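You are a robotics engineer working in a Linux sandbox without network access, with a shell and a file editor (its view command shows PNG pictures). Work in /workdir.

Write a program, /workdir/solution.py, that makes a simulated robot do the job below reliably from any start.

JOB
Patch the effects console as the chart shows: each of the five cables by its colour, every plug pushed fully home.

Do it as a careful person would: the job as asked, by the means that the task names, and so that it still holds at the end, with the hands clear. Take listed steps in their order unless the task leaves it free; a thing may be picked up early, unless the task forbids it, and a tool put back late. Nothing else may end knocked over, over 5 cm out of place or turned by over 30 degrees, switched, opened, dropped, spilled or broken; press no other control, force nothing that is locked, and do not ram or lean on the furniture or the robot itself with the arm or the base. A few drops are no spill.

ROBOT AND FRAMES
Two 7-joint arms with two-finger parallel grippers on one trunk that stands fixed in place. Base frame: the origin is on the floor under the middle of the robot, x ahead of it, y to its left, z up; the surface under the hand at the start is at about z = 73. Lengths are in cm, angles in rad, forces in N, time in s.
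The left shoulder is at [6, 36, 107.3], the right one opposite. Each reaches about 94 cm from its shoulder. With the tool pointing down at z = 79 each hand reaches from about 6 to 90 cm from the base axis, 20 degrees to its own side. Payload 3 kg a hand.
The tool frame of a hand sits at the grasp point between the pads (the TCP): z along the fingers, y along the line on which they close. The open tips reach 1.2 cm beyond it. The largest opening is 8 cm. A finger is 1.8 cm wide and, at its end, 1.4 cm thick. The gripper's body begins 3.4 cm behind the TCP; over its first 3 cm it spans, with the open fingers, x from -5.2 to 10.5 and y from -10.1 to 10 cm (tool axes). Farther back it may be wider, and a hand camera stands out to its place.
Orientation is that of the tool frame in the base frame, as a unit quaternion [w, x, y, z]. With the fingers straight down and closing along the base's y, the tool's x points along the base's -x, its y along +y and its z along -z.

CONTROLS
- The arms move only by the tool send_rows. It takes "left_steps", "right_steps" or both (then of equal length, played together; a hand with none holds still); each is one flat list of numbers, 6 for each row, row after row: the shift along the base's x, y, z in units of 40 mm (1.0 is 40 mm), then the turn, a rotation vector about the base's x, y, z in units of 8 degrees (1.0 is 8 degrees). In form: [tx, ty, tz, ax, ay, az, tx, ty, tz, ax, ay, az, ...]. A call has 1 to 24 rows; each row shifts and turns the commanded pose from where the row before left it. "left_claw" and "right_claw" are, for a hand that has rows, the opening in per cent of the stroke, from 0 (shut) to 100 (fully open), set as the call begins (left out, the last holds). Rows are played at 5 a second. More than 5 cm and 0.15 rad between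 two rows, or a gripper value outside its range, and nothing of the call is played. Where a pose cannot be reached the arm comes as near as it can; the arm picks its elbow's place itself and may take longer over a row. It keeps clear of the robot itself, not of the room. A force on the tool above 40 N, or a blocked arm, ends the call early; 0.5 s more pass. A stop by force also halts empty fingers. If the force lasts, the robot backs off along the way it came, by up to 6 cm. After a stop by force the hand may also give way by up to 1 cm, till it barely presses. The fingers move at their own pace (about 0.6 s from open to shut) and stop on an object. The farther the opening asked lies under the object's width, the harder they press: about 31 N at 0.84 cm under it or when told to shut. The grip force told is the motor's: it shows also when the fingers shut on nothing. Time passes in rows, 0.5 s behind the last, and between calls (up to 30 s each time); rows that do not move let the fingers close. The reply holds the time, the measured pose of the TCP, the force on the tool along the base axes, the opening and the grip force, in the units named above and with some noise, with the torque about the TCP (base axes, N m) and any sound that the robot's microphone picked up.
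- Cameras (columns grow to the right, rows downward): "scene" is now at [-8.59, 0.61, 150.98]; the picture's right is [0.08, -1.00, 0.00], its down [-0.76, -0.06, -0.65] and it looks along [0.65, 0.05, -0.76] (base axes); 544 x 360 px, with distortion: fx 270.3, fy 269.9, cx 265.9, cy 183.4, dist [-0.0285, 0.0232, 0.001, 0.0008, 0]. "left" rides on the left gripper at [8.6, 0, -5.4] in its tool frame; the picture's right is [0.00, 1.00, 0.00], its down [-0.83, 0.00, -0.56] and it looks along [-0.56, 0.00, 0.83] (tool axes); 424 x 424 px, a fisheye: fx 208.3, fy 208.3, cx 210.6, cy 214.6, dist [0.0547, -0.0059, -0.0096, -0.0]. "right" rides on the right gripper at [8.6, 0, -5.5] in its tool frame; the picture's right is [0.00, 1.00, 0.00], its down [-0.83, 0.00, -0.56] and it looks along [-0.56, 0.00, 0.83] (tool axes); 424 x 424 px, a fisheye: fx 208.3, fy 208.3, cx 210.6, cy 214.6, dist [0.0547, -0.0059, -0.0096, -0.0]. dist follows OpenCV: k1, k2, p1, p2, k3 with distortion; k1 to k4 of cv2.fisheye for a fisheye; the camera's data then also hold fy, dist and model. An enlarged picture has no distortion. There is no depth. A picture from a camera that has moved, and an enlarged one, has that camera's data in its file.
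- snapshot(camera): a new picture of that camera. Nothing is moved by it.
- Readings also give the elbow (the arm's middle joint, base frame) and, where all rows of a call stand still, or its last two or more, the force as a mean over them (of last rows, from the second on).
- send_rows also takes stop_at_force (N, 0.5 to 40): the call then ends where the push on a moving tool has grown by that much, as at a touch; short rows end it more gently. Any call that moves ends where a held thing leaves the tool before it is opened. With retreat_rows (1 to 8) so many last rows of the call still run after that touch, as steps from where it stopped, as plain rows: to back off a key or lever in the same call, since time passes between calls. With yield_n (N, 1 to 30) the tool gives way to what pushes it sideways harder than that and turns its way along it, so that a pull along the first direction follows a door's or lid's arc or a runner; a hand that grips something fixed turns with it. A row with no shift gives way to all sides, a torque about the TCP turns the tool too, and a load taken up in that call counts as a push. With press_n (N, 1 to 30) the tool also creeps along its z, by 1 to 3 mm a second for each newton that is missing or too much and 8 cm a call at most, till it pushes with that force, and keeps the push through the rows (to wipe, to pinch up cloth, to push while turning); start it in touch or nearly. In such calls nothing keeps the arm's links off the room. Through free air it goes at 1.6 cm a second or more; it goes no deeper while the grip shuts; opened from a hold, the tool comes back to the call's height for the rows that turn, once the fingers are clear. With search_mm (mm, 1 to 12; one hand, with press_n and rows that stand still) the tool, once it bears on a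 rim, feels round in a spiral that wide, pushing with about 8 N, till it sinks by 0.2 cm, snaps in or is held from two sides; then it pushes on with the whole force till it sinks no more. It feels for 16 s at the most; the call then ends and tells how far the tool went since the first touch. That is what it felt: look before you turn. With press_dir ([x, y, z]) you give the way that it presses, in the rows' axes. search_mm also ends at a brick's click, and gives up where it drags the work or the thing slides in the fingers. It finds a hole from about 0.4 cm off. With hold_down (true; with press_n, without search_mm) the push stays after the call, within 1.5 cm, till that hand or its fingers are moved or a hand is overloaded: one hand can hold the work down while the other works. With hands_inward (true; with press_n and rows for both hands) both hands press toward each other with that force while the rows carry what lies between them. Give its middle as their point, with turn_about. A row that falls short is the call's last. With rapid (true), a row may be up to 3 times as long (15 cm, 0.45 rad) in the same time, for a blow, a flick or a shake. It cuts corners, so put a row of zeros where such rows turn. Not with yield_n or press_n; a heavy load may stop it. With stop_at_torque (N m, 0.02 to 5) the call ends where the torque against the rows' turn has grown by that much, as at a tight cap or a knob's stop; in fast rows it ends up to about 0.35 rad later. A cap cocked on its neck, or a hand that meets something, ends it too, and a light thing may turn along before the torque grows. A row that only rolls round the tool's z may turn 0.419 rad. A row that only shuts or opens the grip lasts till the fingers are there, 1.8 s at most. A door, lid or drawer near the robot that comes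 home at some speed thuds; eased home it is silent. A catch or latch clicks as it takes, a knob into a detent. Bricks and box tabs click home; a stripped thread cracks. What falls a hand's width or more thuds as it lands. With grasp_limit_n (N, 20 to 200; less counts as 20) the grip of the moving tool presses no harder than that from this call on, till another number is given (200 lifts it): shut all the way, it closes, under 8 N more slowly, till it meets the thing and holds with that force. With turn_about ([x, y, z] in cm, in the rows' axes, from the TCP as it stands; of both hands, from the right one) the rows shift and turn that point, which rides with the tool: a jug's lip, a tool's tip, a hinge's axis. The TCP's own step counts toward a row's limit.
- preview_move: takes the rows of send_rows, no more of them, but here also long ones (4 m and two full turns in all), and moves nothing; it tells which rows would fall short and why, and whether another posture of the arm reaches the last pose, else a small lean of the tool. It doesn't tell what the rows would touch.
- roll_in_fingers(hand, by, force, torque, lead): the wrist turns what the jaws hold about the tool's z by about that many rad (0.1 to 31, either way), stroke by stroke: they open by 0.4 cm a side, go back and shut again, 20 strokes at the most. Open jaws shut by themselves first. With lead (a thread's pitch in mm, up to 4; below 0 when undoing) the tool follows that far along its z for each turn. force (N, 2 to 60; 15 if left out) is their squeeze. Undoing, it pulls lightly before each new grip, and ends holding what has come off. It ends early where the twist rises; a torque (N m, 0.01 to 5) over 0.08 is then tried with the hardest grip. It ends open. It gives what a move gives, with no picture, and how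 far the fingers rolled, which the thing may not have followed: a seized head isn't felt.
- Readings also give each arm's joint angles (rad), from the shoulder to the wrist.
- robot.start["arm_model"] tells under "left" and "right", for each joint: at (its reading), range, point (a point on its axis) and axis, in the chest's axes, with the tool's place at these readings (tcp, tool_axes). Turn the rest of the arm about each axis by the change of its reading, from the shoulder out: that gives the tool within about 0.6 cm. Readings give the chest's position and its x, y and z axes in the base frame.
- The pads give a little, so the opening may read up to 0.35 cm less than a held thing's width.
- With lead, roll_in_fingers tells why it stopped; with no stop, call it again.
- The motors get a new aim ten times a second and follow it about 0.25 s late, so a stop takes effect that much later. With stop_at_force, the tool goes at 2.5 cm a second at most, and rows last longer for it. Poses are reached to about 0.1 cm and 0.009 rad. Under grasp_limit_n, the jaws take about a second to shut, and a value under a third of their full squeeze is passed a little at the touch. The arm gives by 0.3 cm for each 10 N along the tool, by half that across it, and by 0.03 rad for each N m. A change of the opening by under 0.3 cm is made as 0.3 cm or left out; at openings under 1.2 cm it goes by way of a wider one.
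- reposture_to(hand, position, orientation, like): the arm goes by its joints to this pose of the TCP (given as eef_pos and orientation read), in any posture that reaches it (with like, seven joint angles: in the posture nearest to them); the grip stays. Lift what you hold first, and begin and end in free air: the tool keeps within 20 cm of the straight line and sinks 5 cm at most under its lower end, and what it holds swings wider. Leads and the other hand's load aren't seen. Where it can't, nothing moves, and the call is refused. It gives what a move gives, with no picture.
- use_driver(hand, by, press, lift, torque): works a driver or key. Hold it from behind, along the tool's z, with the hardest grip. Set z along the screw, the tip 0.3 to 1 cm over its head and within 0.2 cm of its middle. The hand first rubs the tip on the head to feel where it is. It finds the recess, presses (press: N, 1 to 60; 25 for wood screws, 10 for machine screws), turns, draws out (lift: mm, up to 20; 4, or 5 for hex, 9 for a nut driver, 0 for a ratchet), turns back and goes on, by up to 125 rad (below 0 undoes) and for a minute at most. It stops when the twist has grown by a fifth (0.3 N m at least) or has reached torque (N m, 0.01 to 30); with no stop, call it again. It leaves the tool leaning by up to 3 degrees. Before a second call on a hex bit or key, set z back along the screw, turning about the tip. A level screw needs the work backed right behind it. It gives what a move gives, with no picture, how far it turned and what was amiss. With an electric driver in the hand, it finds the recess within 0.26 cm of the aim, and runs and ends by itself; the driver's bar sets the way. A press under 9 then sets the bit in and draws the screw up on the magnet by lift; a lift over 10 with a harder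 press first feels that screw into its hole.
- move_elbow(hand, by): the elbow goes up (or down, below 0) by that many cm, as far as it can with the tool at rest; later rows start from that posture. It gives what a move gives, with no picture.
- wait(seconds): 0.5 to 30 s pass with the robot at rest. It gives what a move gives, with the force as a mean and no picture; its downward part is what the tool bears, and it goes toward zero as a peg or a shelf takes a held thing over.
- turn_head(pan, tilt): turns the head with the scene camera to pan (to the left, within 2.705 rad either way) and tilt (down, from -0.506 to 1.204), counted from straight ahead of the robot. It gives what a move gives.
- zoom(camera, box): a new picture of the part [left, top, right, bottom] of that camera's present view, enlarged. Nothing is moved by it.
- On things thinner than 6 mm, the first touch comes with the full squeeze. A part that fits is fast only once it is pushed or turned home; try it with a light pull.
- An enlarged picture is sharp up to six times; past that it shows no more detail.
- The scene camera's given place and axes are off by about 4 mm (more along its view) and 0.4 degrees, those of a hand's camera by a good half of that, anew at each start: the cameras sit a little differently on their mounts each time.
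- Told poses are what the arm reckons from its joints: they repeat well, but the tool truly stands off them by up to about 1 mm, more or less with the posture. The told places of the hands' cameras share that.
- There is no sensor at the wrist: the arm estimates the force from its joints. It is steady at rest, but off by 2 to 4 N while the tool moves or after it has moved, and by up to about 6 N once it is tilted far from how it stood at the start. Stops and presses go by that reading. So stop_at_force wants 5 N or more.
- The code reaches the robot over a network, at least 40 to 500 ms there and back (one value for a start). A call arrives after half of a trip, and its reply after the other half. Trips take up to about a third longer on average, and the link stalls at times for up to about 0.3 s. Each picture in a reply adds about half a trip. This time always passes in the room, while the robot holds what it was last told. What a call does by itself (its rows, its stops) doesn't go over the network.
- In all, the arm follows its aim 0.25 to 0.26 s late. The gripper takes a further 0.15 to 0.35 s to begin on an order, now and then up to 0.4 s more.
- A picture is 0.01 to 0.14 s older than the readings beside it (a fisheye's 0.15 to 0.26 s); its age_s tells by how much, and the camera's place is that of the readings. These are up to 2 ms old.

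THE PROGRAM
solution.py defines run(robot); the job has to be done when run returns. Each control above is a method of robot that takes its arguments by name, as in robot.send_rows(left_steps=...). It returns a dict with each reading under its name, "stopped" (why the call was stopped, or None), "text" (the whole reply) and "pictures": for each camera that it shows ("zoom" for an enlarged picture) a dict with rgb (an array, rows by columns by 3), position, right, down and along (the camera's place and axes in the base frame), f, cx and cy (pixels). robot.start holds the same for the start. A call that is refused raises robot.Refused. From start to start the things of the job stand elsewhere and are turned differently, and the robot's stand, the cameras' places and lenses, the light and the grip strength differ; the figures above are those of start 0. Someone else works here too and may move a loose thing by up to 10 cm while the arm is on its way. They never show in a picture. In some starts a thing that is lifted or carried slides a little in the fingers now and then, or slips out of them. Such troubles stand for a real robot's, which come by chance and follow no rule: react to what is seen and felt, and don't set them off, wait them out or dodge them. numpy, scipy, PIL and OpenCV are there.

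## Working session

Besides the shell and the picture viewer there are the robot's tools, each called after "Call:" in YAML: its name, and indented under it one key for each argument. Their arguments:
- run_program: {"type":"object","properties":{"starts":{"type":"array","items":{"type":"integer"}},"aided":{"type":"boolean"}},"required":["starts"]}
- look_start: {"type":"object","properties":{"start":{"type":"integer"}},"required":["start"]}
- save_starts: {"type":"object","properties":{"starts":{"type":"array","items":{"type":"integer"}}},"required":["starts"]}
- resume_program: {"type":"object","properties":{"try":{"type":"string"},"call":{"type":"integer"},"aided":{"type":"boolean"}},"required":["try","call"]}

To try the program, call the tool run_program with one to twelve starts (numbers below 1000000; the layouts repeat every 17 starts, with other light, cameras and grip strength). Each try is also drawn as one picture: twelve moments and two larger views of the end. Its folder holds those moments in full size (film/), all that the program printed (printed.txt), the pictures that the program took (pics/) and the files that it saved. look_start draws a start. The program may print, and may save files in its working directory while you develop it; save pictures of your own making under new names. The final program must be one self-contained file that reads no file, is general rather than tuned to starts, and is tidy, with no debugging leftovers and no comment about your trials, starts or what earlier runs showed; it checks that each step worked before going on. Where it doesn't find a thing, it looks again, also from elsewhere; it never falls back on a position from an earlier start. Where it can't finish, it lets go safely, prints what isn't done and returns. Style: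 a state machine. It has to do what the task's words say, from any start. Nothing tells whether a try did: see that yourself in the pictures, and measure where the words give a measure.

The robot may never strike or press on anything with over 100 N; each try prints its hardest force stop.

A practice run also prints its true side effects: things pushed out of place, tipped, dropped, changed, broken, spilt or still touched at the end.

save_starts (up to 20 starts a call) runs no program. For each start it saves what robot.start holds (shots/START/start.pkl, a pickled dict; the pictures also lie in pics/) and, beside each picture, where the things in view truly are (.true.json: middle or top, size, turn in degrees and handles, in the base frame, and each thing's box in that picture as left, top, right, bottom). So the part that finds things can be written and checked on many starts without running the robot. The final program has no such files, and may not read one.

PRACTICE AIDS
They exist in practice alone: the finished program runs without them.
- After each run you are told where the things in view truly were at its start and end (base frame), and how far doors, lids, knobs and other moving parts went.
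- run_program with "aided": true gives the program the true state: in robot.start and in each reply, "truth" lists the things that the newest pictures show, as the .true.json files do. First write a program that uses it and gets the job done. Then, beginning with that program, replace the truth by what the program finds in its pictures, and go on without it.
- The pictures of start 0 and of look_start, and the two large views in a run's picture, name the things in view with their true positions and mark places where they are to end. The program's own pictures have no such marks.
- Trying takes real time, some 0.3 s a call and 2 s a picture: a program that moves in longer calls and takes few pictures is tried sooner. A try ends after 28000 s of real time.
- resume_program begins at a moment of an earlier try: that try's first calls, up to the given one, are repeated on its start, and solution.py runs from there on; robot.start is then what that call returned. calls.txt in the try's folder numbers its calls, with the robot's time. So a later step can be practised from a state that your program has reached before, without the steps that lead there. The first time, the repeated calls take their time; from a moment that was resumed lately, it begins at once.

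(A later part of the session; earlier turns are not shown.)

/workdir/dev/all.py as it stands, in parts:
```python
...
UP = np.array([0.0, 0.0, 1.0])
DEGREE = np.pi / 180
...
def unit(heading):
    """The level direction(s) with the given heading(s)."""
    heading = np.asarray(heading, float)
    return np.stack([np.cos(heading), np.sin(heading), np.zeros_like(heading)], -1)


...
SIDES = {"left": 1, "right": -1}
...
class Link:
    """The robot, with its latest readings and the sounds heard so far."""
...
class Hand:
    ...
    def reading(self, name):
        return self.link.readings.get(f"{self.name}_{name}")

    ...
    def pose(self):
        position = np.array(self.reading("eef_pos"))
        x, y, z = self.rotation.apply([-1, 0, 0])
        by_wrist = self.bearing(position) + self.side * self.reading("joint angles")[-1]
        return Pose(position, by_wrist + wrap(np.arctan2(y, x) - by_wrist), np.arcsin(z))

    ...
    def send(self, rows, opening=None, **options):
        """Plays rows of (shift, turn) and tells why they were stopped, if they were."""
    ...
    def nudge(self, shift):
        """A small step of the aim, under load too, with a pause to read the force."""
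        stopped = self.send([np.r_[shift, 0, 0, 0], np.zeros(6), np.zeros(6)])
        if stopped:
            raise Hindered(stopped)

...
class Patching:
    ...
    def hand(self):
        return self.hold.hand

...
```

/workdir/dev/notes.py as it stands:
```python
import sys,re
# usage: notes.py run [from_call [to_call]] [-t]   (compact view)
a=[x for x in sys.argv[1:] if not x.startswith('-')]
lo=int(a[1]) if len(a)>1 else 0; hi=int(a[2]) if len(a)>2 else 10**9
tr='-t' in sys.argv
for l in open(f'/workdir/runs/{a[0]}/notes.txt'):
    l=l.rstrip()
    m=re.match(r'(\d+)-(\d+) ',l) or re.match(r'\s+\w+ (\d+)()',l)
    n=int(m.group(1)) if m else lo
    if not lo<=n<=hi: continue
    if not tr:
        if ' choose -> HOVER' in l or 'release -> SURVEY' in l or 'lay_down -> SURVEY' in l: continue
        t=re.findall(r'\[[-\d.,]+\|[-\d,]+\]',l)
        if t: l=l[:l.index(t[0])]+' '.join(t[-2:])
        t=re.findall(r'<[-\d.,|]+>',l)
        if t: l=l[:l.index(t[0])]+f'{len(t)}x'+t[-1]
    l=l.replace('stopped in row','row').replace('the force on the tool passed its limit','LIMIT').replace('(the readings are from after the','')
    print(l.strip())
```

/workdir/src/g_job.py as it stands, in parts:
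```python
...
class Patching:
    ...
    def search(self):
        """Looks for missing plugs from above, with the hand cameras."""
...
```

```bash
cd /workdir; cat > dev/exp10.py <<'EOF'

def run(robot):
    link=Link(robot); hand=Hand(link,'right'); p0=hand.pose; inw=unit(p0.heading); rt=unit(p0.heading-np.pi/2); ax=np.array([inw,rt,UP]); r0=hand.rotation
    def st(a,r,u,tag=''):
        hand.nudge(a*inw+r*rt+u*UP)
        e=ax@(hand.pose.position-p0.position); f=ax@hand.force; t=ax@np.array(hand.reading('ft_torque')); q=ax@(hand.rotation*r0.inv()).as_rotvec()/DEGREE
        print(f"{tag}{a:.2f},{r:.2f},{u:.2f} pos {e[0]:.2f},{e[1]:.2f},{e[2]:.2f} f {-f[0]:.0f},{f[1]:.0f},{f[2]:.0f} t {t[1]:.2f},{t[2]:.2f} rot {q[1]:.1f},{q[2]:.1f}",'SNAP' if link.snaps else '')
        return -f[0]
    push=st(0,0,0)
    while push<21 and not link.snaps: push=st(0.12,0,0)
    for k in range(14):
        if link.snaps: break
        push=st(0.1*(push<21),0,0.1 if k<9 else 0,'U ')
EOF
cat dev/all.py dev/exp10.py > solution.py
```

```text
(no output)
```

Call:
resume_program:
  try: "022_start8"
  call: 380

```text
start 8: the program ran to its end; ended at 781 s after 20 calls; force stops 0; side effects: patch rack is still touched; patch green cable a is still touched; picture: runs/023_start8/film.png
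truly, at the start (base frame, cm): red patch cable middle [45.8, 10.1, 73.3]; red patch plug middle [57.3, 15.4, 73.7], turned -79.0 degrees; red patch plug middle [58.5, 9.5, 73.7], turned -79.0 degrees; white patch cable middle [54.7, 35.9, 73.3]; white patch plug middle [67.1, 33.1, 73.7], turned -116.0 degrees; white patch plug middle [64.5, 27.7, 73.7], turned -116.0 degrees; green patch cable middle [51.5, -15.6, 73.3]; green patch plug middle [62.2, -8.8, 73.7], turned -71.0 degrees; green patch plug middle [64.2, -14.5, 73.7], turned -71.0 degrees; purple patch cable middle [55.9, -3.4, 73.3]; purple patch plug middle [66.9, 3.0, 73.7], turned -73.0 degrees; purple patch plug middle [68.6, -2.7, 73.7], turned -73.0 degrees; orange patch cable middle [56.1, -34.4, 73.3]; orange patch plug middle [65.4, -25.8, 73.7], turned -61.0 degrees; orange patch plug middle [68.4, -31.0, 73.7], turned -61.0 degrees; effects console middle [80.3, 1.7, 76.7], turned -90.0 degrees
truly, at the end (base frame, cm): red patch cable middle [61.8, 17.9, 75.6]; red patch plug middle [73.9, 23.8, 77.0], turned -90.0 degrees; red patch plug middle [73.8, 11.8, 77.0], turned -91.0 degrees; white patch cable middle [52.2, 35.9, 73.3]; white patch plug middle [64.6, 39.1, 73.7], turned -91.0 degrees; white patch plug middle [64.5, 32.6, 73.7], turned -91.0 degrees; green patch cable middle [57.9, -1.5, 74.5]; green patch plug middle [73.1, 3.8, 77.0], turned -90.0 degrees; green patch plug middle [60.6, -18.3, 73.7], turned -158.0 degrees; purple patch cable middle [61.5, -6.1, 75.6]; purple patch plug middle [73.7, -0.2, 77.0], turned -90.0 degrees; purple patch plug middle [73.7, -12.2, 77.0], turned -91.0 degrees; orange patch cable middle [51.9, -35.9, 73.3]; orange patch plug middle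 [64.1, -33.4, 73.7], turned -92.0 degrees; orange patch plug middle [64.4, -40.0, 73.7], turned -97.0 degrees; effects console middle [80.3, 1.7, 76.7], turned -90.0 degrees
0.00,0.00,0.00 pos 0.00,0.00,0.00 f 12,1,1 t 0.09,-0.03 rot -0.0,0.1 
0.12,0.00,0.00 pos 0.04,-0.01,0.00 f 13,2,1 t -0.02,-0.06 rot -0.1,-0.0 
0.12,0.00,0.00 pos 0.04,-0.01,0.00 f 14,2,1 t -0.02,-0.05 rot -0.1,-0.0 
0.12,0.00,0.00 pos 0.09,-0.00,0.00 f 17,4,2 t -0.07,-0.06 rot -0.2,-0.0 
0.12,0.00,0.00 pos 0.11,-0.00,0.00 f 19,4,2 t -0.05,-0.04 rot -0.3,0.1 
0.12,0.00,0.00 pos 0.12,-0.01,-0.01 f 22,4,3 t -0.05,-0.07 rot -0.5,0.1 
U 0.00,0.00,0.10 pos 0.14,-0.00,-0.01 f 22,4,1 t -0.03,-0.04 rot -0.6,0.1 
U 0.00,0.00,0.10 pos 0.16,-0.00,-0.01 f 21,3,-0 t -0.05,-0.06 rot -0.7,0.1 
U 0.00,0.00,0.10 pos 0.17,-0.00,0.00 f 20,3,-2 t -0.23,-0.03 rot -0.7,0.1 
U 0.10,0.00,0.10 pos 0.20,-0.00,0.02 f 22,3,-2 t -0.18,-0.03 rot -0.9,0.1 
U 0.00,0.00,0.10 pos 0.21,-0.00,0.04 f 22,2,-4 t -0.09,-0.03 rot -1.0,0.2 
U 0.00,0.00,0.10 pos 0.20,0.01,0.04 f 22,2,-4 t -0.24,-0.05 rot -1.0,0.1 
U 0.00,0.00,0.10 pos 0.22,0.02,0.05 f 22,2,-5 t -0.06,0.08 rot -1.2,0.2 
U 0.00,0.00,0.10 pos 0.22,0.03,0.06 f 18,1,-8 t -0.17,0.06 rot -1.2,0.2 
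U 0.10,0.00,0.10 pos 0.22,0.03,0.06 f 20,1,-9 t -0.15,0.07 rot -1.2,0.2 
U 0.10,0.00,0.00 pos 0.22,0.03,0.07 f 23,2,-8 t -0.13,0.05 rot -1.3,0.2 
U 0.00,0.00,0.00 pos 0.23,0.03,0.07 f 23,2,-8 t -0.14,0.03 rot -1.3,0.2 
U 0.00,0.00,0.00 pos 0.23,0.03,0.07 f 23,2,-8 t -0.16,0.03 rot -1.3,0.2 
U 0.00,0.00,0.00 pos 0.23,0.03,0.07 f 23,2,-8 t -0.12,0.05 rot -1.3,0.2 
U 0.00,0.00,0.00 pos 0.23,0.03,0.07 f 23,2,-8 t -0.13,0.01 rot -1.3,0.2
```

```bash
cd /workdir; cat > dev/peaks.py <<'EOF'
import sys,re,glob
for run in sys.argv[1:]:
    L=open(f'/workdir/runs/{run}/notes.txt').read().split('\n'); out=[]; last=''
    for i,l in enumerate(L):
        m=re.search(r'hover -> GRASP (\w+) u\S+ -> (\d+) (\w+)',l)
        if m: last=f"{m[2]}{m[3][0].upper()}"
        m=re.match(r'(\d+-\d+) t\d+ (push) -> (\w+)',l)
        if m:
            T=[tuple(map(float,t)) for t in re.findall(r'\[([-0-9.]+),([-0-9.]+),([-0-9.]+)\|([-0-9]+),([-0-9]+),([-0-9]+)\]',l)][:-1]
            snap=any('snap' in x for x in L[i-2:i])
            if T: out.append((int(last[:-1]),f"{last}:{max(t[3] for t in T):.0f}/{T[-1][3]:.0f}"+('' if snap else 'X')))
    print(run,' '.join(s for _,s in sorted(out)))
EOF
python dev/peaks.py $(ls runs | grep -E "^(009|017|022)" | sort -t t -k3 -n)
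```

```text
017_start0 0L:21/17 3L:17/14 5R:17/16 6R:26/17 9R:25/17
022_start0 0L:19/17 1L:14/13 3L:20/16 4L:12/12 5R:17/13 6R:27/25 7R:33/21 8R:12/11 9R:32/20 10R:9/9
017_start1 0L:29/13 1L:24/17 3L:20/17 4L:9/8 5R:15/12 6R:24/16 7R:27/17 8R:21/18 9R:22/14 10R:29/12X
009_start2 0L:23/19 3L:19/15 5R:23/16 6R:27/21 9R:18/16
017_start2 0L:22/16 1L:24/21 3L:20/17 4L:15/15 5R:21/16 6R:24/18 7R:24/16 8R:26/18 9R:18/15 10R:15/14
017_start3 1L:16/12 3L:28/28X 4L:21/18 5R:11/9 6R:18/15 7R:16/15 8R:25/17 9R:15/13 10R:18/18
022_start3 0L:15/12 1L:11/10 3L:23/19 4R:23/20 5R:25/25 6R:31/31X 7R:31/31X 8R:21/17 9R:32/22 10R:28/17
017_start5 0L:21/16 1L:23/17 3L:23/19 4L:27/19 5R:12/12 6R:25/21 7R:14/14 8R:19/17 9R:17/12 10R:16/13
009_start7 0L:15/14 1L:22/16 3L:23/16 4L:13/9 5R:15/14 6R:25/18 7R:21/17 8R:21/18 9R:21/14 10R:26/19
009_start8 0L:22/17 3L:21/15 6R:14/11 9R:18/14
017_start8 0L:21/17 6R:13/11 9R:14/13
022_start8 0L:27/25 1L:29/23 3L:23/23 4L:13/12 5R:33/32X 6R:11/11 7R:34/34X 8R:23/22 9R:11/9 10R:14/13
009_start9 0L:29/21 1L:20/19 3L:20/15 4L:17/13 5R:18/12 6R:13/12 7R:25/18 8R:24/18 9R:19/11 10R:17/15
009_start10 0L:29/23X 1L:30/22X 3L:21/16 4L:15/15 5R:24/20 6R:24/19 7R:20/16 8R:24/20 9R:28/18 10R:16/16
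017_start10 0L:28/20 3L:17/16 4L:29/16 5R:24/22 6R:30/22 7R:19/19 8R:27/21 9R:23/16 10R:19/19
022_start10 0L:16/15 1L:30/23 3L:21/17 4L:18/18 5R:32/27X 6R:19/17 7R:24/23 8R:32/31X 9R:16/16 10R:14/13
009_start11 0L:25/17 3L:13/11 4L:19/16 5R:10/8 6R:20/17 7R:22/16 8R:15/12 9R:20/17 10R:26/15
017_start11 0L:27/23 1L:16/11 3L:17/16 4L:25/19 5R:14/12 6R:21/17 7R:20/15 8R:10/9 9R:19/17 10R:16/14
022_start14 0L:19/17 1L:16/16 3L:29/20X 4L:10/10 5R:11/11 6R:30/29X 7R:29/23X 8R:27/15 9R:23/16 10R:30/22X
022_start40 0L:18/14 1L:27/19 3L:16/12 4L:17/17 5R:28/21 6R:28/24 7R:11/10 8R:17/16 9R:29/29X 10R:9/9
022_start43 0L:12/12 1L:20/17 3L:35/34X 4L:15/15 5R:17/15 6R:20/18 7R:32/26 8R:25/20 9R:11/8 10R:30/21
022_start50 0L:30/22 1L:22/15 3L:20/17 4L:20/18 5R:22/19 6R:14/12 7R:22/21 8R:14/13 9R:32/24 10R:12/11
```

```bash
cd /workdir; cat > dev/exp10.py <<'EOF'

def run(robot):
    link=Link(robot); hand=Hand(link,'right'); p0=hand.pose; inw=unit(p0.heading); rt=unit(p0.heading-np.pi/2); ax=np.array([inw,rt,UP]); r0=hand.rotation
    def st(a,r=0,u=0,pitch=0,yaw=0,tag=''):
        hand.send([np.r_[a*inw+r*rt+u*UP,(pitch*rt+yaw*UP)*DEGREE],np.zeros(6),np.zeros(6)])
        e=ax@(hand.pose.position-p0.position); f=ax@hand.force; t=ax@np.array(hand.reading('ft_torque')); q=ax@(hand.rotation*r0.inv()).as_rotvec()/DEGREE
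        print(f"{tag} pos {e[0]:.2f},{e[1]:.2f},{e[2]:.2f} f {-f[0]:.0f},{f[1]:.0f},{f[2]:.0f} t {t[1]:.2f},{t[2]:.2f} rot {q[1]:.1f},{q[2]:.1f}",'SNAP' if link.snaps else '')
        return -f[0]
    push=st(0)
    while push<21 and not link.snaps: push=st(0.15)
    for name,size in PLAN:
        for s in (1,1,1,-3,-1,-1,-1,3):
            if link.snaps: return
            push=st(0.12*(push<21),**{name:s*size},tag=f"{name}{s}")
PLAN=[('r',0.2),('yaw',1.0),('pitch',1.5),('u',-0.25)]
EOF
cat dev/all.py dev/exp10.py > solution.py
```

```text
(no output)
```

Call:
resume_program:
  try: "022_start8"
  call: 380

```text
start 8: the program ran to its end; ended at 804 s after 37 calls; force stops 0; side effects: patch rack is still touched; patch green cable a is still touched; picture: runs/024_start8/film.png
truly, at the start (base frame, cm): red patch cable middle [45.8, 10.1, 73.3]; red patch plug middle [57.3, 15.4, 73.7], turned -79.0 degrees; red patch plug middle [58.5, 9.5, 73.7], turned -79.0 degrees; white patch cable middle [54.7, 35.9, 73.3]; white patch plug middle [67.1, 33.1, 73.7], turned -116.0 degrees; white patch plug middle [64.5, 27.7, 73.7], turned -116.0 degrees; green patch cable middle [51.5, -15.6, 73.3]; green patch plug middle [62.2, -8.8, 73.7], turned -71.0 degrees; green patch plug middle [64.2, -14.5, 73.7], turned -71.0 degrees; purple patch cable middle [55.9, -3.4, 73.3]; purple patch plug middle [66.9, 3.0, 73.7], turned -73.0 degrees; purple patch plug middle [68.6, -2.7, 73.7], turned -73.0 degrees; orange patch cable middle [56.1, -34.4, 73.3]; orange patch plug middle [65.4, -25.8, 73.7], turned -61.0 degrees; orange patch plug middle [68.4, -31.0, 73.7], turned -61.0 degrees; effects console middle [80.3, 1.7, 76.7], turned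 -90.0 degrees
truly, at the end (base frame, cm): red patch cable middle [61.8, 17.9, 75.6]; red patch plug middle [73.9, 23.8, 77.0], turned -90.0 degrees; red patch plug middle [73.8, 11.8, 77.0], turned -91.0 degrees; white patch cable middle [52.2, 35.9, 73.3]; white patch plug middle [64.6, 39.1, 73.7], turned -91.0 degrees; white patch plug middle [64.5, 32.6, 73.7], turned -91.0 degrees; green patch cable middle [58.4, -1.3, 74.5]; green patch plug middle [73.9, 3.8, 77.0], turned -91.0 degrees; green patch plug middle [60.6, -18.3, 73.7], turned -160.0 degrees; purple patch cable middle [61.6, -6.1, 75.6]; purple patch plug middle [73.7, -0.2, 77.0], turned -90.0 degrees; purple patch plug middle [73.7, -12.2, 77.0], turned -91.0 degrees; orange patch cable middle [51.9, -35.9, 73.3]; effects console middle [80.3, 1.7, 76.7], turned -90.0 degrees
 pos 0.00,0.00,0.00 f 12,1,1 t 0.09,-0.03 rot -0.0,0.1 
 pos 0.04,-0.01,0.00 f 15,2,1 t 0.15,-0.07 rot -0.1,-0.0 
 pos 0.06,-0.01,0.00 f 17,2,2 t 0.14,-0.08 rot -0.2,-0.0 
 pos 0.07,-0.01,0.00 f 21,3,3 t 0.12,-0.08 rot -0.3,0.1 
 pos 0.09,-0.02,-0.01 f 23,4,3 t 0.11,-0.08 rot -0.5,0.1 
r1 pos 0.14,-0.00,-0.03 f 23,1,3 t 0.06,-0.06 rot -0.5,0.4 
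r1 pos 0.15,0.02,-0.03 f 19,-4,2 t -0.01,0.01 rot -0.5,0.5 
r1 pos 0.15,0.04,-0.02 f 23,-6,2 t -0.00,0.00 rot -0.6,0.6 
r-3 pos 0.18,-0.00,-0.04 f 26,7,5 t -0.06,-0.09 rot -0.6,0.1 
r-1 pos 0.19,-0.02,-0.03 f 28,11,6 t -0.12,-0.12 rot -0.7,-0.0 
r-1 pos 0.20,-0.02,-0.03 f 30,16,8 t -0.17,-0.11 rot -0.9,-0.0 
r-1 pos 0.23,-0.02,-0.04 f 32,20,8 t -0.23,-0.11 rot -1.0,-0.0 
r3 pos 0.23,-0.00,-0.06 f 21,6,4 t -0.34,-0.09 rot -0.8,0.1 
yaw1 pos 0.24,0.01,-0.06 f 22,5,4 t -0.29,-0.26 rot -0.7,0.7 
yaw1 pos 0.25,0.01,-0.05 f 24,7,5 t -0.15,-0.38 rot -0.7,1.4 
yaw1 pos 0.25,-0.00,-0.05 f 23,5,4 t -0.15,-0.48 rot -0.7,2.0 
yaw-3 pos 0.28,-0.00,-0.05 f 22,5,4 t -0.31,-0.04 rot -0.7,0.2 
yaw-1 pos 0.29,-0.02,-0.04 f 24,5,2 t -0.02,0.09 rot -0.8,-0.5 
yaw-1 pos 0.30,-0.02,-0.04 f 24,5,3 t -0.08,0.32 rot -0.8,-1.1 
yaw-1 pos 0.31,-0.01,-0.04 f 23,4,4 t -0.22,0.39 rot -0.7,-1.8 
yaw3 pos 0.33,-0.00,-0.04 f 20,4,5 t -0.28,-0.13 rot -0.7,0.0 
pitch1 pos 0.33,-0.00,-0.05 f 25,6,4 t -0.23,-0.04 rot 0.3,-0.1 
pitch1 pos 0.34,-0.00,-0.05 f 24,4,4 t -0.31,-0.09 rot 2.0,-0.2 
pitch1 pos 0.34,-0.00,-0.04 f 25,6,2 t -0.18,-0.20 rot 3.1,0.0 
pitch-3 pos 0.54,-0.01,0.00 f 17,3,3 t -0.18,0.03 rot -0.1,0.0 
pitch-1 pos 0.68,0.01,0.02 f 20,5,3 t 0.15,0.01 rot -1.7,0.0 
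pitch-1 pos 0.73,0.01,0.02 f 22,3,5 t 0.08,-0.13 rot -3.3,-0.0 
pitch-1 pos 0.81,-0.02,0.01 f 19,3,5 t -0.09,-0.02 rot -4.8,0.0 
pitch3 pos 0.82,-0.03,-0.03 f 19,4,4 t -0.30,-0.16 rot -1.0,-0.1 
u1 pos 0.83,-0.03,-0.04 f 24,6,9 t -0.31,-0.24 rot -0.9,-0.1 
u1 pos 0.83,-0.03,-0.04 f 27,7,14 t -0.34,-0.11 rot -0.9,-0.2 
u1 pos 0.86,-0.03,-0.06 f 29,9,17 t -0.35,-0.21 rot -0.8,-0.2 
u-3 pos 0.87,-0.03,-0.06 f 23,5,5 t -0.20,-0.08 rot -0.9,-0.2 
u-1 pos 0.88,-0.03,-0.05 f 20,3,0 t -0.26,-0.12 rot -1.0,-0.2 
u-1 pos 1.02,-0.02,-0.04 f 17,1,-2 t -0.41,-0.08 rot -1.3,-0.1 
u-1 pos 1.05,-0.02,0.00 f 20,1,-6 t -0.40,-0.07 rot -1.4,0.0 
u3 pos 1.32,0.01,-0.04 f 22,5,4 t -0.12,-0.14 rot -0.9,-0.1 SNAP
```

```bash
cd /workdir; cat > dev/exp11.py <<'EOF'

def run(robot):
    link=Link(robot); hand=min((Hand(link,n) for n in SIDES),key=lambda h:h.pose.position[2]); p0=hand.pose; inw=unit(p0.heading); rt=unit(p0.heading-np.pi/2); ax=np.array([inw,rt,UP]); r0=hand.rotation
    f0=hand.force; t0=np.array(hand.reading('ft_torque')); out=[]; k=0
    f=t=np.zeros(3); short=3.0
    for _ in range(60):
        push=-f[0]; inhole=short<1.9 or push>4
        want=np.zeros(2)
        if push>DITHER_AT: k+=1; want=DITHER*np.array([np.sin(k*2.4),np.cos(k*2.4)])
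        side=G*np.clip(f[1:]-want,-5,5)*inhole
        yaw=GY*np.clip(t[2],-0.3,0.3)*inhole
        a=0.25 if push<7 and short>1.0 else 0.14 if push<16 else 0.08 if push<25 else 0
        hand.send([np.r_[np.r_[a,side]@ax,yaw*UP*DEGREE],np.zeros(6),np.zeros(6)])
        e=ax@(hand.pose.position-p0.position); f=ax@(hand.force-f0); t=ax@(np.array(hand.reading('ft_torque'))-t0); short=3-e[0]
        if short<2: out.append(f"[{-short:.2f}|{-f[0]:.0f},{f[1]:.0f},{f[2]:.0f}|{t[1]*100:.0f},{t[2]*100:.0f}]")
        if link.snaps or short<-0.6: break
    print(*out,'SNAP' if link.snaps else 'NO')
G=np.array([0.03,0.045]); GY=3.0; DITHER_AT=18; DITHER=2.5
EOF
cat dev/all.py dev/exp11.py > solution.py
for r in 8 3 14 10; do python dev/notes.py 022_start$r -t | grep -E "enter -> PUSH" | python -c "
import sys,re
print($r,[int(l.split()[0].split('-')[1])-l.count('|')+1 for l in sys.stdin])"; python dev/notes.py 022_start$r | grep -oE "hover -> GRASP \w+ u\S+ -> [0-9]+ " | awk '{printf "%s ",$7}'; echo; done
```

```text
8 [106, 162, 248, 312, 371, 697, 760, 816, 886, 1192]
9 6 0 3 5 8 4 1 7 10 
3 [139, 231, 566, 625, 685, 749, 812, 887, 943, 1278]
9 6 0 3 5 8 4 1 7 10 
14 [218, 281, 590, 724, 780, 834, 894, 950, 1007, 1263]
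9 6 3 0 5 8 4 1 7 10 
10 [107, 163, 267, 322, 382, 700, 951, 1009, 1085, 1151]
9 6 0 3 5 8 4 1 7 10 
```

Call:
resume_program:
  try: "022_start8"
  call: 371

```text
start 8: the program ran to its end; ended at 770 s after 21 calls; force stops 0; side effects: patch rack is still touched; patch green cable a is still touched; picture: runs/025_start8/film.png
truly, at the start (base frame, cm): red patch cable middle [45.8, 10.1, 73.3]; red patch plug middle [57.3, 15.4, 73.7], turned -79.0 degrees; red patch plug middle [58.5, 9.5, 73.7], turned -79.0 degrees; white patch cable middle [54.7, 35.9, 73.3]; white patch plug middle [67.1, 33.1, 73.7], turned -116.0 degrees; white patch plug middle [64.5, 27.7, 73.7], turned -116.0 degrees; green patch cable middle [51.5, -15.6, 73.3]; green patch plug middle [62.2, -8.8, 73.7], turned -71.0 degrees; green patch plug middle [64.2, -14.5, 73.7], turned -71.0 degrees; purple patch cable middle [55.9, -3.4, 73.3]; purple patch plug middle [66.9, 3.0, 73.7], turned -73.0 degrees; purple patch plug middle [68.6, -2.7, 73.7], turned -73.0 degrees; orange patch cable middle [56.1, -34.4, 73.3]; orange patch plug middle [65.4, -25.8, 73.7], turned -61.0 degrees; orange patch plug middle [68.4, -31.0, 73.7], turned -61.0 degrees; effects console middle [80.3, 1.7, 76.7], turned -90.0 degrees
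truly, at the end (base frame, cm): red patch cable middle [61.8, 17.9, 75.6]; red patch plug middle [73.9, 23.8, 77.0], turned -90.0 degrees; red patch plug middle [73.8, 11.8, 77.0], turned -91.0 degrees; white patch cable middle [52.2, 35.9, 73.3]; white patch plug middle [64.6, 39.1, 73.7], turned -91.0 degrees; white patch plug middle [64.5, 32.6, 73.7], turned -91.0 degrees; green patch cable middle [58.3, -1.4, 74.4]; green patch plug middle [73.7, 3.8, 77.0], turned -91.0 degrees; green patch plug middle [60.6, -18.3, 73.7], turned -159.0 degrees; purple patch cable middle [61.5, -6.1, 75.6]; purple patch plug middle [73.7, -0.2, 77.0], turned -90.0 degrees; purple patch plug middle [73.7, -12.2, 77.0], turned -91.0 degrees; orange patch cable middle [51.9, -35.9, 73.3]; orange patch plug middle [64.1, -33.4, 73.7], turned -92.0 degrees; orange patch plug middle [64.4, -40.0, 73.7], turned -97.0 degrees; effects console middle [80.3, 1.7, 76.7], turned -90.0 degrees
[-1.82|2,-1,-2|-12,-4] [-1.69|7,1,2|1,-3] [-1.44|7,0,-0|4,-6] [-1.18|6,-1,-2|2,-2] [-1.08|12,1,-0|10,-8] [-1.06|15,2,1|5,5] [-1.06|20,2,2|6,0] [-0.97|16,-1,0|-17,-2] [-0.93|19,0,2|-15,-1] [-0.92|19,0,1|-16,0] [-0.90|22,1,2|-11,1] [-0.89|21,0,-0|-25,0] [-0.61|20,-1,-1|-23,7] [-0.57|18,0,-0|-23,5] [-0.47|20,2,1|-5,-5] [-0.43|19,-3,-2|-12,5] [-0.19|16,-1,1|-16,-8] SNAP
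```

Call:
resume_program:
  try: "022_start3"
  call: 231

```text
start 3: the program ran to its end; ended at 500 s after 20 calls; force stops 0; side effects: patch rack is still touched; patch red cable b is still touched; patch purple cable a is still touched; picture: runs/026_start3/film.png
truly, at the start (base frame, cm): red patch cable middle [55.9, -1.9, 73.5]; red patch plug middle [67.7, 3.3, 73.7], turned -79.0 degrees; red patch plug middle [68.4, -3.0, 73.7], turned -81.0 degrees; white patch cable middle [69.5, 22.7, 73.3]; white patch plug middle [81.9, 25.4, 73.7], turned -91.0 degrees; white patch plug middle [81.8, 19.4, 73.7], turned -91.0 degrees; green patch cable middle [54.9, -22.0, 73.3]; green patch plug middle [67.6, -21.0, 73.7], turned -99.0 degrees; green patch plug middle [66.7, -27.0, 73.7], turned -99.0 degrees; purple patch cable middle [56.1, -9.4, 73.5]; purple patch plug middle [68.3, -6.5, 73.7], turned -92.0 degrees; purple patch plug middle [68.6, -13.0, 73.7], turned -93.0 degrees; orange patch cable middle [50.3, -34.3, 73.3]; orange patch plug middle [63.1, -34.9, 73.7], turned -107.0 degrees; orange patch plug middle [61.3, -40.7, 73.7], turned -107.0 degrees
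truly, at the end (base frame, cm): red patch cable middle [61.0, -5.0, 75.1]; red patch plug middle [65.4, 12.7, 73.7], turned -26.0 degrees; red patch plug middle [72.3, -19.7, 76.2], turned -140.0 degrees; white patch cable middle [69.5, 22.7, 73.3]; white patch plug middle [81.9, 25.4, 73.7], turned -91.0 degrees; white patch plug middle [81.8, 19.4, 73.7], turned -91.0 degrees; green patch cable middle [51.8, -37.8, 73.3]; green patch plug middle [64.2, -35.8, 73.7], turned -95.0 degrees; green patch plug middle [64.0, -42.8, 73.7], turned -101.0 degrees; purple patch cable middle [62.0, -21.6, 75.5]; purple patch plug middle [74.3, -16.1, 77.0], turned -92.0 degrees; purple patch plug middle [73.9, -28.1, 77.0], turned -93.0 degrees; orange patch cable middle [49.2, -50.7, 73.3]; orange patch plug middle [61.5, -48.6, 73.7], turned -94.0 degrees; orange patch plug middle [61.5, -55.6, 73.7], turned -100.0 degrees; effects console middle [81.0, -14.4, 76.7], turned -93.0 degrees
[-1.78|0,-1,-0|1,6] [-1.57|4,3,-0|25,-4] [-1.37|5,-0,-2|27,2] [-1.14|4,0,-1|24,-8] [-0.92|6,0,1|17,10] [-0.91|8,1,1|16,-10] [-0.88|13,2,3|9,-3] [-0.79|11,-0,-1|-12,4] [-0.77|14,1,1|-4,4] [-0.71|17,1,2|-4,4] [-0.58|15,-1,-1|-5,3] [-0.46|20,1,2|19,3] [-0.33|16,-0,-2|11,-4] [-0.17|14,-1,-1|2,5] [-0.07|16,-0,1|5,1] [-0.02|15,-1,-1|-5,1] SNAP
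```

Call:
resume_program:
  try: "022_start14"
  call: 281

```text
start 14: the program ran to its end; ended at 628 s after 24 calls; force stops 0; side effects: patch rack is still touched; patch purple cable a is still touched; picture: runs/027_start14/film.png
truly, at the start (base frame, cm): red patch cable middle [52.6, 7.2, 73.5]; red patch plug middle [64.0, 13.0, 73.7], turned -77.0 degrees; red patch plug middle [65.3, 7.1, 73.7], turned -76.0 degrees; white patch cable middle [51.9, 27.3, 73.3]; white patch plug middle [64.5, 26.0, 73.7], turned -110.0 degrees; white patch plug middle [62.5, 20.4, 73.7], turned -109.0 degrees; green patch cable middle [44.7, -12.6, 73.4]; green patch plug middle [56.9, -8.0, 73.7], turned -83.0 degrees; green patch plug middle [57.0, -14.4, 73.7], turned -81.0 degrees; purple patch cable middle [49.2, -0.6, 73.4]; purple patch plug middle [61.3, 2.1, 73.7], turned -93.0 degrees; purple patch plug middle [61.9, -4.0, 73.7], turned -92.0 degrees; orange patch cable middle [49.5, -21.5, 73.6]; orange patch plug middle [61.8, -24.6, 73.7], turned -118.0 degrees; orange patch plug middle [59.0, -30.0, 73.7], turned -118.0 degrees; effects console middle [78.8, -1.9, 76.7], turned -86.0 degrees
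truly, at the end (base frame, cm): red patch cable middle [48.9, 20.4, 73.3]; red patch plug middle [60.9, 25.0, 73.7], turned -81.0 degrees; red patch plug middle [61.4, 19.0, 73.7], turned -84.0 degrees; white patch cable middle [48.1, 32.5, 73.3]; white patch plug middle [60.2, 37.7, 73.7], turned -78.0 degrees; white patch plug middle [60.6, 30.6, 73.7], turned -85.0 degrees; green patch cable middle [49.2, -31.4, 73.3]; green patch plug middle [60.7, -25.2, 73.7], turned -81.0 degrees; green patch plug middle [62.1, -38.0, 73.7], turned -104.0 degrees; purple patch cable middle [60.7, -11.1, 75.6]; purple patch plug middle [72.4, -4.3, 77.0], turned -86.0 degrees; purple patch plug middle [73.2, -16.3, 77.0], turned -86.0 degrees; orange patch cable middle [50.1, -46.1, 73.3]; orange patch plug middle [62.6, -42.9, 73.7], turned -89.0 degrees; orange patch plug middle [62.3, -50.9, 73.7], turned -99.0 degrees; effects console middle [78.8, -1.9, 76.7], turned -86.0 degrees
[-1.77|1,-1,-2|10,7] [-1.62|5,3,-0|26,-3] [-1.52|10,1,-0|33,2] [-1.30|6,-1,-1|3,9] [-1.29|15,2,3|5,6] [-1.09|11,1,1|-5,10] [-1.09|15,1,0|0,14] [-1.08|18,1,1|8,-9] [-0.95|18,-0,1|3,-5] [-0.95|19,0,0|5,-7] [-0.94|22,1,1|7,-8] [-0.72|16,-1,-2|2,0] [-0.69|20,0,-0|8,-3] [-0.69|22,1,2|9,-2] [-0.65|23,1,1|6,-5] [-0.32|15,-3,-2|-12,3] [-0.20|17,-1,-1|-3,-3] [-0.19|19,0,1|-3,-2] [-0.12|19,1,3|-4,-7] [0.08|14,-0,-2|1,1] SNAP
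```

Call:
resume_program:
  try: "022_start10"
  call: 382

```text
start 10: the program ran to its end; ended at 847 s after 60 calls; force stops 0; side effects: patch rack is still touched; patch green cable a is still touched; picture: runs/028_start10/film.png
truly, at the start (base frame, cm): red patch cable middle [52.5, 14.7, 73.3]; red patch plug middle [64.4, 19.3, 73.7], turned -82.0 degrees; red patch plug middle [65.2, 13.3, 73.7], turned -82.0 degrees; white patch cable middle [48.4, 36.1, 73.3]; white patch plug middle [60.6, 32.5, 73.7], turned -120.0 degrees; white patch plug middle [57.6, 27.3, 73.7], turned -120.0 degrees; green patch cable middle [52.7, -9.3, 73.3]; green patch plug middle [64.9, -5.7, 73.7], turned -87.0 degrees; green patch plug middle [65.2, -11.7, 73.7], turned -87.0 degrees; purple patch cable middle [47.6, 0.1, 73.3]; purple patch plug middle [58.0, 7.5, 73.7], turned -68.0 degrees; purple patch plug middle [60.2, 1.9, 73.7], turned -68.0 degrees; orange patch cable middle [55.7, -22.0, 73.3]; orange patch plug middle [68.4, -22.9, 73.7], turned -108.0 degrees; orange patch plug middle [66.6, -28.6, 73.7], turned -107.0 degrees; effects console middle [77.6, 7.5, 76.7], turned -88.0 degrees
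truly, at the end (base frame, cm): red patch cable middle [58.2, 22.8, 75.6]; red patch plug middle [70.1, 29.2, 77.0], turned -88.0 degrees; red patch plug middle [70.6, 17.3, 77.0], turned -88.0 degrees; white patch cable middle [46.6, 39.9, 73.3]; white patch plug middle [60.1, 43.0, 73.7], turned -87.0 degrees; white patch plug middle [57.7, 36.6, 73.7], turned -88.0 degrees; green patch cable middle [55.3, 3.2, 74.4]; green patch plug middle [70.3, 9.2, 77.0], turned -88.0 degrees; green patch plug middle [58.9, -13.3, 73.7], turned -154.0 degrees; purple patch cable middle [59.2, -1.2, 75.6]; purple patch plug middle [71.1, 5.2, 77.0], turned -87.0 degrees; purple patch plug middle [71.5, -6.7, 77.0], turned -88.0 degrees; orange patch cable middle [50.8, -31.7, 73.3]; orange patch plug middle [62.8, -28.4, 73.7], turned -89.0 degrees; orange patch plug middle [63.6, -35.3, 73.7], turned -95.0 degrees; effects console middle [77.6, 7.5, 76.7], turned -88.0 degrees
[-1.78|4,-1,-2|27,-8] [-1.61|9,1,0|40,-12] [-1.58|11,1,1|32,-6] [-1.58|13,0,0|27,-7] [-1.57|19,3,2|28,-10] [-1.57|21,3,1|21,0] [-1.56|19,-1,-0|19,-4] [-1.56|23,2,1|22,-2] [-1.57|25,1,-0|16,-5] [-1.56|25,1,1|18,-4] [-1.55|24,0,-0|2,6] [-1.55|26,-0,-0|5,3] [-1.54|28,2,2|12,3] [-1.26|19,-3,-3|8,8] [-1.23|23,-0,-0|7,-6] [-0.92|20,1,1|-4,7] [-0.91|14,-3,-3|-5,-1] [-0.90|23,3,1|-1,-1] [-0.87|22,1,1|-1,5] [-0.86|26,2,2|-3,1] [-0.79|22,-1,-1|-5,3] [-0.79|25,2,2|-1,2] [-0.72|21,-2,-3|-20,-11] [-0.70|24,-0,1|12,-12] [-0.70|28,3,2|-2,2] [-0.70|26,0,-1|-5,-2] [-0.69|26,1,0|-4,-1] [-0.69|25,0,-1|-4,-1] [-0.69|22,-3,-1|-7,-2] [-0.69|27,1,2|2,-1] [-0.68|26,0,-1|-5,-2] [-0.68|27,1,2|1,-2] [-0.68|26,0,-1|-2,1] [-0.67|26,-1,-0|-6,-3] [-0.67|28,1,2|-1,-2] [-0.66|26,-0,-1|-5,5] [-0.66|25,-2,-0|-7,3] [-0.66|26,0,0|-9,-3] [-0.65|25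,-0,-2|-6,-3] [-0.65|27,1,2|-6,-2] [-0.65|26,0,-1|-9,-2] [-0.65|26,-2,-0|-5,-2] [-0.63|28,1,2|-7,9] [-0.63|25,-0,-2|-19,1] [-0.63|26,-1,1|-12,0] [-0.63|27,0,0|-11,1] [-0.62|26,-0,-2|-14,2] [-0.62|27,1,2|-14,2] [-0.62|26,-0,-2|-16,2] [-0.62|23,-1,-1|-15,1] [-0.62|28,1,2|-11,-1] [-0.61|26,-0,-1|-12,3] [-0.61|28,1,2|-14,1] [-0.61|27,0,0|-14,-1] [-0.61|25,-2,-2|-16,0] [-0.58|31,2,3|-12,1] NO
```

Call:
resume_program:
  try: "022_start8"
  call: 886

```text
start 8: the program ran to its end; ended at 1675 s after 27 calls; force stops 1, the hardest at 40 N; side effects: patch rack is still touched; patch orange cable a is still touched; picture: runs/029_start8/film.png
truly, at the start (base frame, cm): red patch cable middle [45.8, 10.1, 73.3]; red patch plug middle [57.3, 15.4, 73.7], turned -79.0 degrees; red patch plug middle [58.5, 9.5, 73.7], turned -79.0 degrees; white patch cable middle [54.7, 35.9, 73.3]; white patch plug middle [67.1, 33.1, 73.7], turned -116.0 degrees; white patch plug middle [64.5, 27.7, 73.7], turned -116.0 degrees; green patch cable middle [51.5, -15.6, 73.3]; green patch plug middle [62.2, -8.8, 73.7], turned -71.0 degrees; green patch plug middle [64.2, -14.5, 73.7], turned -71.0 degrees; purple patch cable middle [55.9, -3.4, 73.3]; purple patch plug middle [66.9, 3.0, 73.7], turned -73.0 degrees; purple patch plug middle [68.6, -2.7, 73.7], turned -73.0 degrees; orange patch cable middle [56.1, -34.4, 73.3]; orange patch plug middle [65.4, -25.8, 73.7], turned -61.0 degrees; orange patch plug middle [68.4, -31.0, 73.7], turned -61.0 degrees; effects console middle [80.3, 1.7, 76.7], turned -90.0 degrees
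truly, at the end (base frame, cm): red patch cable middle [62.0, 18.0, 75.5]; red patch plug middle [74.1, 23.8, 77.0], turned -91.0 degrees; red patch plug middle [74.0, 11.8, 77.0], turned -91.0 degrees; white patch cable middle [61.9, 13.9, 75.7]; white patch plug middle [74.1, 19.8, 77.0], turned -91.0 degrees; white patch plug middle [74.0, 7.8, 77.0], turned -91.0 degrees; green patch cable middle [61.5, -2.1, 75.7]; green patch plug middle [73.5, 3.8, 77.0], turned -91.0 degrees; green patch plug middle [73.8, -8.2, 77.0], turned -91.0 degrees; purple patch cable middle [61.7, -6.0, 75.3]; purple patch plug middle [73.8, -0.2, 77.0], turned -91.0 degrees; purple patch plug middle [73.7, -12.2, 77.0], turned -91.0 degrees; orange patch cable middle [58.1, -9.5, 74.6]; orange patch plug middle [73.8, -4.2, 77.0], turned -91.0 degrees; orange patch plug middle [59.6, -26.6, 73.7], turned -162.0 degrees; effects console middle [80.5, 1.7, 76.7], turned -91.0 degrees
[-1.98|-1,1,-1|-21,12] [-1.76|2,1,-0|-12,5] [-1.65|6,2,-0|1,7] [-1.42|9,1,3|6,4] [-1.39|10,2,0|-2,5] [-1.37|14,2,1|4,-1] [-1.34|15,-0,0|-9,-2] [-1.08|17,1,1|4,17] [-1.08|-0,1,-0|1,-11] [-1.08|6,3,1|3,-13] [-0.98|11,1,2|10,-1] [-0.98|12,-0,0|2,0] [-0.97|18,1,2|4,-1] [-0.88|16,2,-1|-25,-5] [-0.88|16,0,-1|-27,-6] [-0.76|18,1,1|-28,2] [-0.75|21,0,1|-28,-3] [-0.57|19,-1,1|-18,2] [-0.56|16,-2,-2|-27,4] [-0.40|19,-1,-1|-8,-7] [-0.33|21,-0,1|6,-9] [-0.15|19,1,0|-10,-7] [-0.10|19,1,-1|-18,-4] [-0.06|19,1,0|-8,-7] SNAP
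```

```bash
cd /workdir; cat > dev/exp11.py <<'EOF'

def run(robot):
    link=Link(robot); hand=min((Hand(link,n) for n in SIDES),key=lambda h:h.pose.position[2]); p0=hand.pose; inw=unit(p0.heading); rt=unit(p0.heading-np.pi/2); ax=np.array([inw,rt,UP]); r0=hand.rotation
    f0=hand.force; t0=np.array(hand.reading('ft_torque')); out=[]; k=0; mark=3
    f=t=np.zeros(3); short=3.0
    for n in range(60):
        push=-f[0]; inhole=short<1.9 or push>4
        if short<mark-0.12: k=0; mark=short
        k+=push>16
        want=min(1.2*k,AMP)*np.array([np.sin(n*2.4),np.cos(n*2.4)])
        side=G*np.clip(f[1:]-want,-10,10)*inhole
        turn=GT*np.clip(t[1:],-0.3,0.3)*inhole
        a=0.25 if push<7 and short>1.0 else 0.14 if push<16 else 0.08 if push<23 else 0
        hand.send([np.r_[np.r_[a,side]@ax,turn@ax[1:]*DEGREE],np.zeros(6),np.zeros(6)])
        e=ax@(hand.pose.position-p0.position); f=ax@(hand.force-f0); t=ax@(np.array(hand.reading('ft_torque'))-t0); short=3-e[0]
        if short<2: out.append(f"[{-short:.2f}|{-f[0]:.0f},{f[1]:.0f},{f[2]:.0f}|{t[1]*100:.0f},{t[2]*100:.0f}]")
        if link.snaps or short<-0.6: break
    print(*out,'SNAP' if link.snaps else 'NO',np.round(ax@(hand.rotation*r0.inv()).as_rotvec()/DEGREE,1))
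G=np.array([0.035,0.055]); GT=np.array([0,3.0]); AMP=7
EOF
cat dev/all.py dev/exp11.py > solution.py; python dev/notes.py 022_start10 360 385 | cut -c1-200
```

```text
363-363 t723 check_grip -> CARRY
364-366 t735 carry -> BRACE target [-0.23, -0.06, -0.02, 0.41] (np.int64(10), 10)
367-378 t757 brace -> ENTER helper [-23.46, -2.31] [-6.3, 3.4, 27.5] 8x<81.77|-6,28>
held 380 green [-0.29, -0.12, 0.01] pitch 0.0 yaw 0.0 | hex [-0.02, 0.14, 0.57]
379-393 t780 enter -> PUSH  [-1.21,-0.03,0.02|9,0,-1] [-1.04,-0.02,-0.01|8,-0,1]
```

Call:
resume_program:
  try: "022_start10"
  call: 382

```text
start 10: the program ran to its end; ended at 839 s after 55 calls; force stops 0; side effects: patch rack is still touched; patch green cable a is still touched; picture: runs/030_start10/film.png
truly, at the start (base frame, cm): red patch cable middle [52.5, 14.7, 73.3]; red patch plug middle [64.4, 19.3, 73.7], turned -82.0 degrees; red patch plug middle [65.2, 13.3, 73.7], turned -82.0 degrees; white patch cable middle [48.4, 36.1, 73.3]; white patch plug middle [60.6, 32.5, 73.7], turned -120.0 degrees; white patch plug middle [57.6, 27.3, 73.7], turned -120.0 degrees; green patch cable middle [52.7, -9.3, 73.3]; green patch plug middle [64.9, -5.7, 73.7], turned -87.0 degrees; green patch plug middle [65.2, -11.7, 73.7], turned -87.0 degrees; purple patch cable middle [47.6, 0.1, 73.3]; purple patch plug middle [58.0, 7.5, 73.7], turned -68.0 degrees; purple patch plug middle [60.2, 1.9, 73.7], turned -68.0 degrees; orange patch cable middle [55.7, -22.0, 73.3]; orange patch plug middle [68.4, -22.9, 73.7], turned -108.0 degrees; orange patch plug middle [66.6, -28.6, 73.7], turned -107.0 degrees; effects console middle [77.6, 7.5, 76.7], turned -88.0 degrees
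truly, at the end (base frame, cm): red patch cable middle [58.2, 22.8, 75.6]; red patch plug middle [70.1, 29.2, 77.0], turned -88.0 degrees; red patch plug middle [70.6, 17.3, 77.0], turned -88.0 degrees; white patch cable middle [46.6, 39.9, 73.3]; white patch plug middle [60.1, 43.0, 73.7], turned -87.0 degrees; white patch plug middle [57.7, 36.6, 73.7], turned -88.0 degrees; green patch cable middle [55.8, 3.4, 74.5]; green patch plug middle [70.9, 9.3, 77.0], turned -88.0 degrees; green patch plug middle [58.9, -13.3, 73.7], turned -156.0 degrees; purple patch cable middle [59.2, -1.2, 75.6]; purple patch plug middle [71.1, 5.2, 77.0], turned -87.0 degrees; purple patch plug middle [71.5, -6.7, 77.0], turned -88.0 degrees; orange patch cable middle [50.8, -31.7, 73.3]; effects console middle [77.6, 7.5, 76.7], turned -88.0 degrees
[-1.79|4,-0,-2|29,-3] [-1.64|9,1,0|41,-20] [-1.55|12,1,1|24,-20] [-1.55|13,0,-0|19,1] [-1.55|17,2,1|24,-1] [-1.54|18,0,-0|20,-3] [-1.33|13,-3,-1|24,1] [-1.31|18,0,2|32,2] [-1.30|20,1,1|33,0] [-1.30|25,3,3|32,-1] [-1.29|22,1,-2|31,0] [-1.24|19,-3,-2|23,-2] [-1.14|24,3,4|33,3] [-0.87|12,-3,-3|-8,-3] [-0.87|18,2,2|1,0] [-0.87|20,1,0|-1,-3] [-0.84|21,-1,-1|-7,-1] [-0.84|23,1,2|-0,-6] [-0.83|22,1,-2|-6,12] [-0.74|23,-1,-0|2,4] [-0.74|23,-1,-0|7,2] [-0.74|23,-1,-0|5,3] [-0.74|24,-1,1|6,3] [-0.73|24,3,1|7,5] [-0.72|19,-6,-3|-7,8] [-0.67|27,3,7|15,-15] [-0.66|21,-0,-3|8,-2] [-0.66|26,-1,3|18,-7] [-0.65|27,3,3|20,-1] [-0.65|20,-4,-5|-4,-9] [-0.64|29,2,5|15,2] [-0.63|25,1,-3|-5,13] [-0.62|20,-5,-4|9,2] [-0.51|29,5,6|4,3] [-0.48|22,-0,-2|2,3] [-0.31|20,-2,-0|-5,0] [-0.31|25,1,2|4,-8] [-0.18|17,-4,-3|-6,2] [-0.16|23,2,2|-9,-1] [-0.14|22,-0,-1|-1,-9] [-0.01|21,-2,-0|-1,-4] [-0.01|25,1,2|2,-9] [0.00|23,-1,-2|3,2] [0.00|26,1,3|1,0] [0.00|24,-1,-2|5,1]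 [0.01|23,-3,-2|2,-1] [0.01|28,4,5|1,2] [0.02|23,-1,-4|7,-2] [0.02|28,-1,3|7,-4] [0.03|30,4,3|7,0] [0.12|22,-5,-5|-2,1] SNAP [ 0.1 -0.8 -1.1]
```

```bash
cd /workdir; cat > dev/exp11.py <<'EOF'

def run(robot):
    link=Link(robot); hand=min((Hand(link,n) for n in SIDES),key=lambda h:h.pose.position[2]); p0=hand.pose; inw=unit(p0.heading); rt=unit(p0.heading-np.pi/2); ax=np.array([inw,rt,UP]); r0=hand.rotation
    f0=hand.force; t0=np.array(hand.reading('ft_torque')); out=[]; k=0; mark=S0
    f=t=np.zeros(3); short=S0
    for n in range(50):
        push=-f[0]; inhole=short<1.9 or push>4
        if short<mark-0.12: k=0; mark=short
        k+=push>15
        side=G*np.clip(f[1:],-6,6)*inhole
        turn=GT*np.clip(t[1:],-0.3,0.3)*inhole
        a=0.25 if push<7 and short>1.0 else 0.14 if push<16 else 0.1 if push<MOST else 0
        amp=min(AMP,0.12*k+0.1)*(push>15)
        offs=[np.r_[(np.r_[0,amp*s*0.7*np.cos(n*1.1+ph),amp*s*np.sin(n*1.1+ph)]+r*ROLL*DEGREE*0.75*np.array([0,1,0]))@ax,r*ROLL*DEGREE*inw] for s,ph,r in ((1,0,1),(-1,0,1),(0.8,1.57,-1),(-0.8,1.57,-1),(0,0,0))] if amp else [np.zeros(6)]
        rows=np.diff([np.zeros(6)]+offs,axis=0); rows[0]+=np.r_[np.r_[a,side]@ax,turn@ax[1:]*DEGREE]
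        st=hand.send(list(rows)+[np.zeros(6)]*2)
        e=ax@(hand.pose.position-p0.position); f=ax@(hand.force-f0); t=ax@(np.array(hand.reading('ft_torque'))-t0); short=S0-e[0]
        if short<2: out.append(f"[{-short:.2f}|{-f[0]:.0f},{f[1]:.0f},{f[2]:.0f}|{t[1]*100:.0f},{t[2]*100:.0f}]"+('STOP' if st else ''))
        if link.snaps or short<-0.8: break
    print(*out,'SNAP' if link.snaps else 'NO',np.round(ax@(hand.rotation*r0.inv()).as_rotvec()/DEGREE,1))
G=np.array([0.028,0.04]); GT=np.array([0,2.0]); AMP=0.45; ROLL=0; MOST=23; S0=3.0
EOF
cat dev/all.py dev/exp11.py > solution.py
```

```text
(no output)
```

Call:
resume_program:
  try: "022_start10"
  call: 382

```text
start 10: the program ran to its end; ended at 818 s after 29 calls; force stops 0; side effects: patch rack is still touched; patch green cable a is still touched; picture: runs/031_start10/film.png
truly, at the start (base frame, cm): red patch cable middle [52.5, 14.7, 73.3]; red patch plug middle [64.4, 19.3, 73.7], turned -82.0 degrees; red patch plug middle [65.2, 13.3, 73.7], turned -82.0 degrees; white patch cable middle [48.4, 36.1, 73.3]; white patch plug middle [60.6, 32.5, 73.7], turned -120.0 degrees; white patch plug middle [57.6, 27.3, 73.7], turned -120.0 degrees; green patch cable middle [52.7, -9.3, 73.3]; green patch plug middle [64.9, -5.7, 73.7], turned -87.0 degrees; green patch plug middle [65.2, -11.7, 73.7], turned -87.0 degrees; purple patch cable middle [47.6, 0.1, 73.3]; purple patch plug middle [58.0, 7.5, 73.7], turned -68.0 degrees; purple patch plug middle [60.2, 1.9, 73.7], turned -68.0 degrees; orange patch cable middle [55.7, -22.0, 73.3]; orange patch plug middle [68.4, -22.9, 73.7], turned -108.0 degrees; orange patch plug middle [66.6, -28.6, 73.7], turned -107.0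 degrees; effects console middle [77.6, 7.5, 76.7], turned -88.0 degrees
truly, at the end (base frame, cm): red patch cable middle [58.2, 22.8, 75.6]; red patch plug middle [70.1, 29.2, 77.0], turned -88.0 degrees; red patch plug middle [70.6, 17.3, 77.0], turned -88.0 degrees; white patch cable middle [46.6, 39.9, 73.3]; white patch plug middle [60.1, 43.0, 73.7], turned -87.0 degrees; white patch plug middle [57.7, 36.6, 73.7], turned -88.0 degrees; green patch cable middle [55.7, 3.4, 74.4]; green patch plug middle [70.9, 9.3, 77.0], turned -88.0 degrees; green patch plug middle [58.9, -13.3, 73.7], turned -156.0 degrees; purple patch cable middle [59.2, -1.2, 75.6]; purple patch plug middle [71.1, 5.2, 77.0], turned -87.0 degrees; purple patch plug middle [71.5, -6.7, 77.0], turned -88.0 degrees; orange patch cable middle [50.8, -31.7, 73.3]; effects console middle [77.6, 7.5, 76.7], turned -88.0 degrees
[-1.79|4,-0,-2|29,-3] [-1.62|9,1,0|34,-18] [-1.60|10,1,-0|22,-18] [-1.43|11,0,1|38,-6] [-1.43|14,1,0|37,-6] [-1.43|17,2,1|37,-8] [-1.15|11,-2,-2|21,-5] [-1.15|16,1,1|27,-5] [-1.14|21,1,2|30,-10] [-0.92|15,-0,-0|3,10] [-0.91|19,1,1|4,9] [-0.85|19,1,-1|-7,8] [-0.78|23,3,1|2,-4] [-0.76|19,-1,-1|-4,-5] [-0.74|20,-0,-1|-9,-6] [-0.73|25,1,1|-15,-1] [-0.71|24,0,-1|-17,11] [-0.69|22,-1,-2|2,-3] [-0.50|23,0,-1|0,5] [-0.45|24,1,1|-4,8] [-0.24|17,-2,-3|10,-6] [-0.22|21,-0,-0|7,-10] [-0.19|24,3,1|4,3] [-0.17|20,-0,-0|1,12] [0.02|19,-1,-0|-14,0] SNAP [ 0.1 -0.5 -0.7]
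```

```bash
cd /workdir; sed -i 's/ROLL=0;/ROLL=4;/' solution.py
```

```text
(no output)
```

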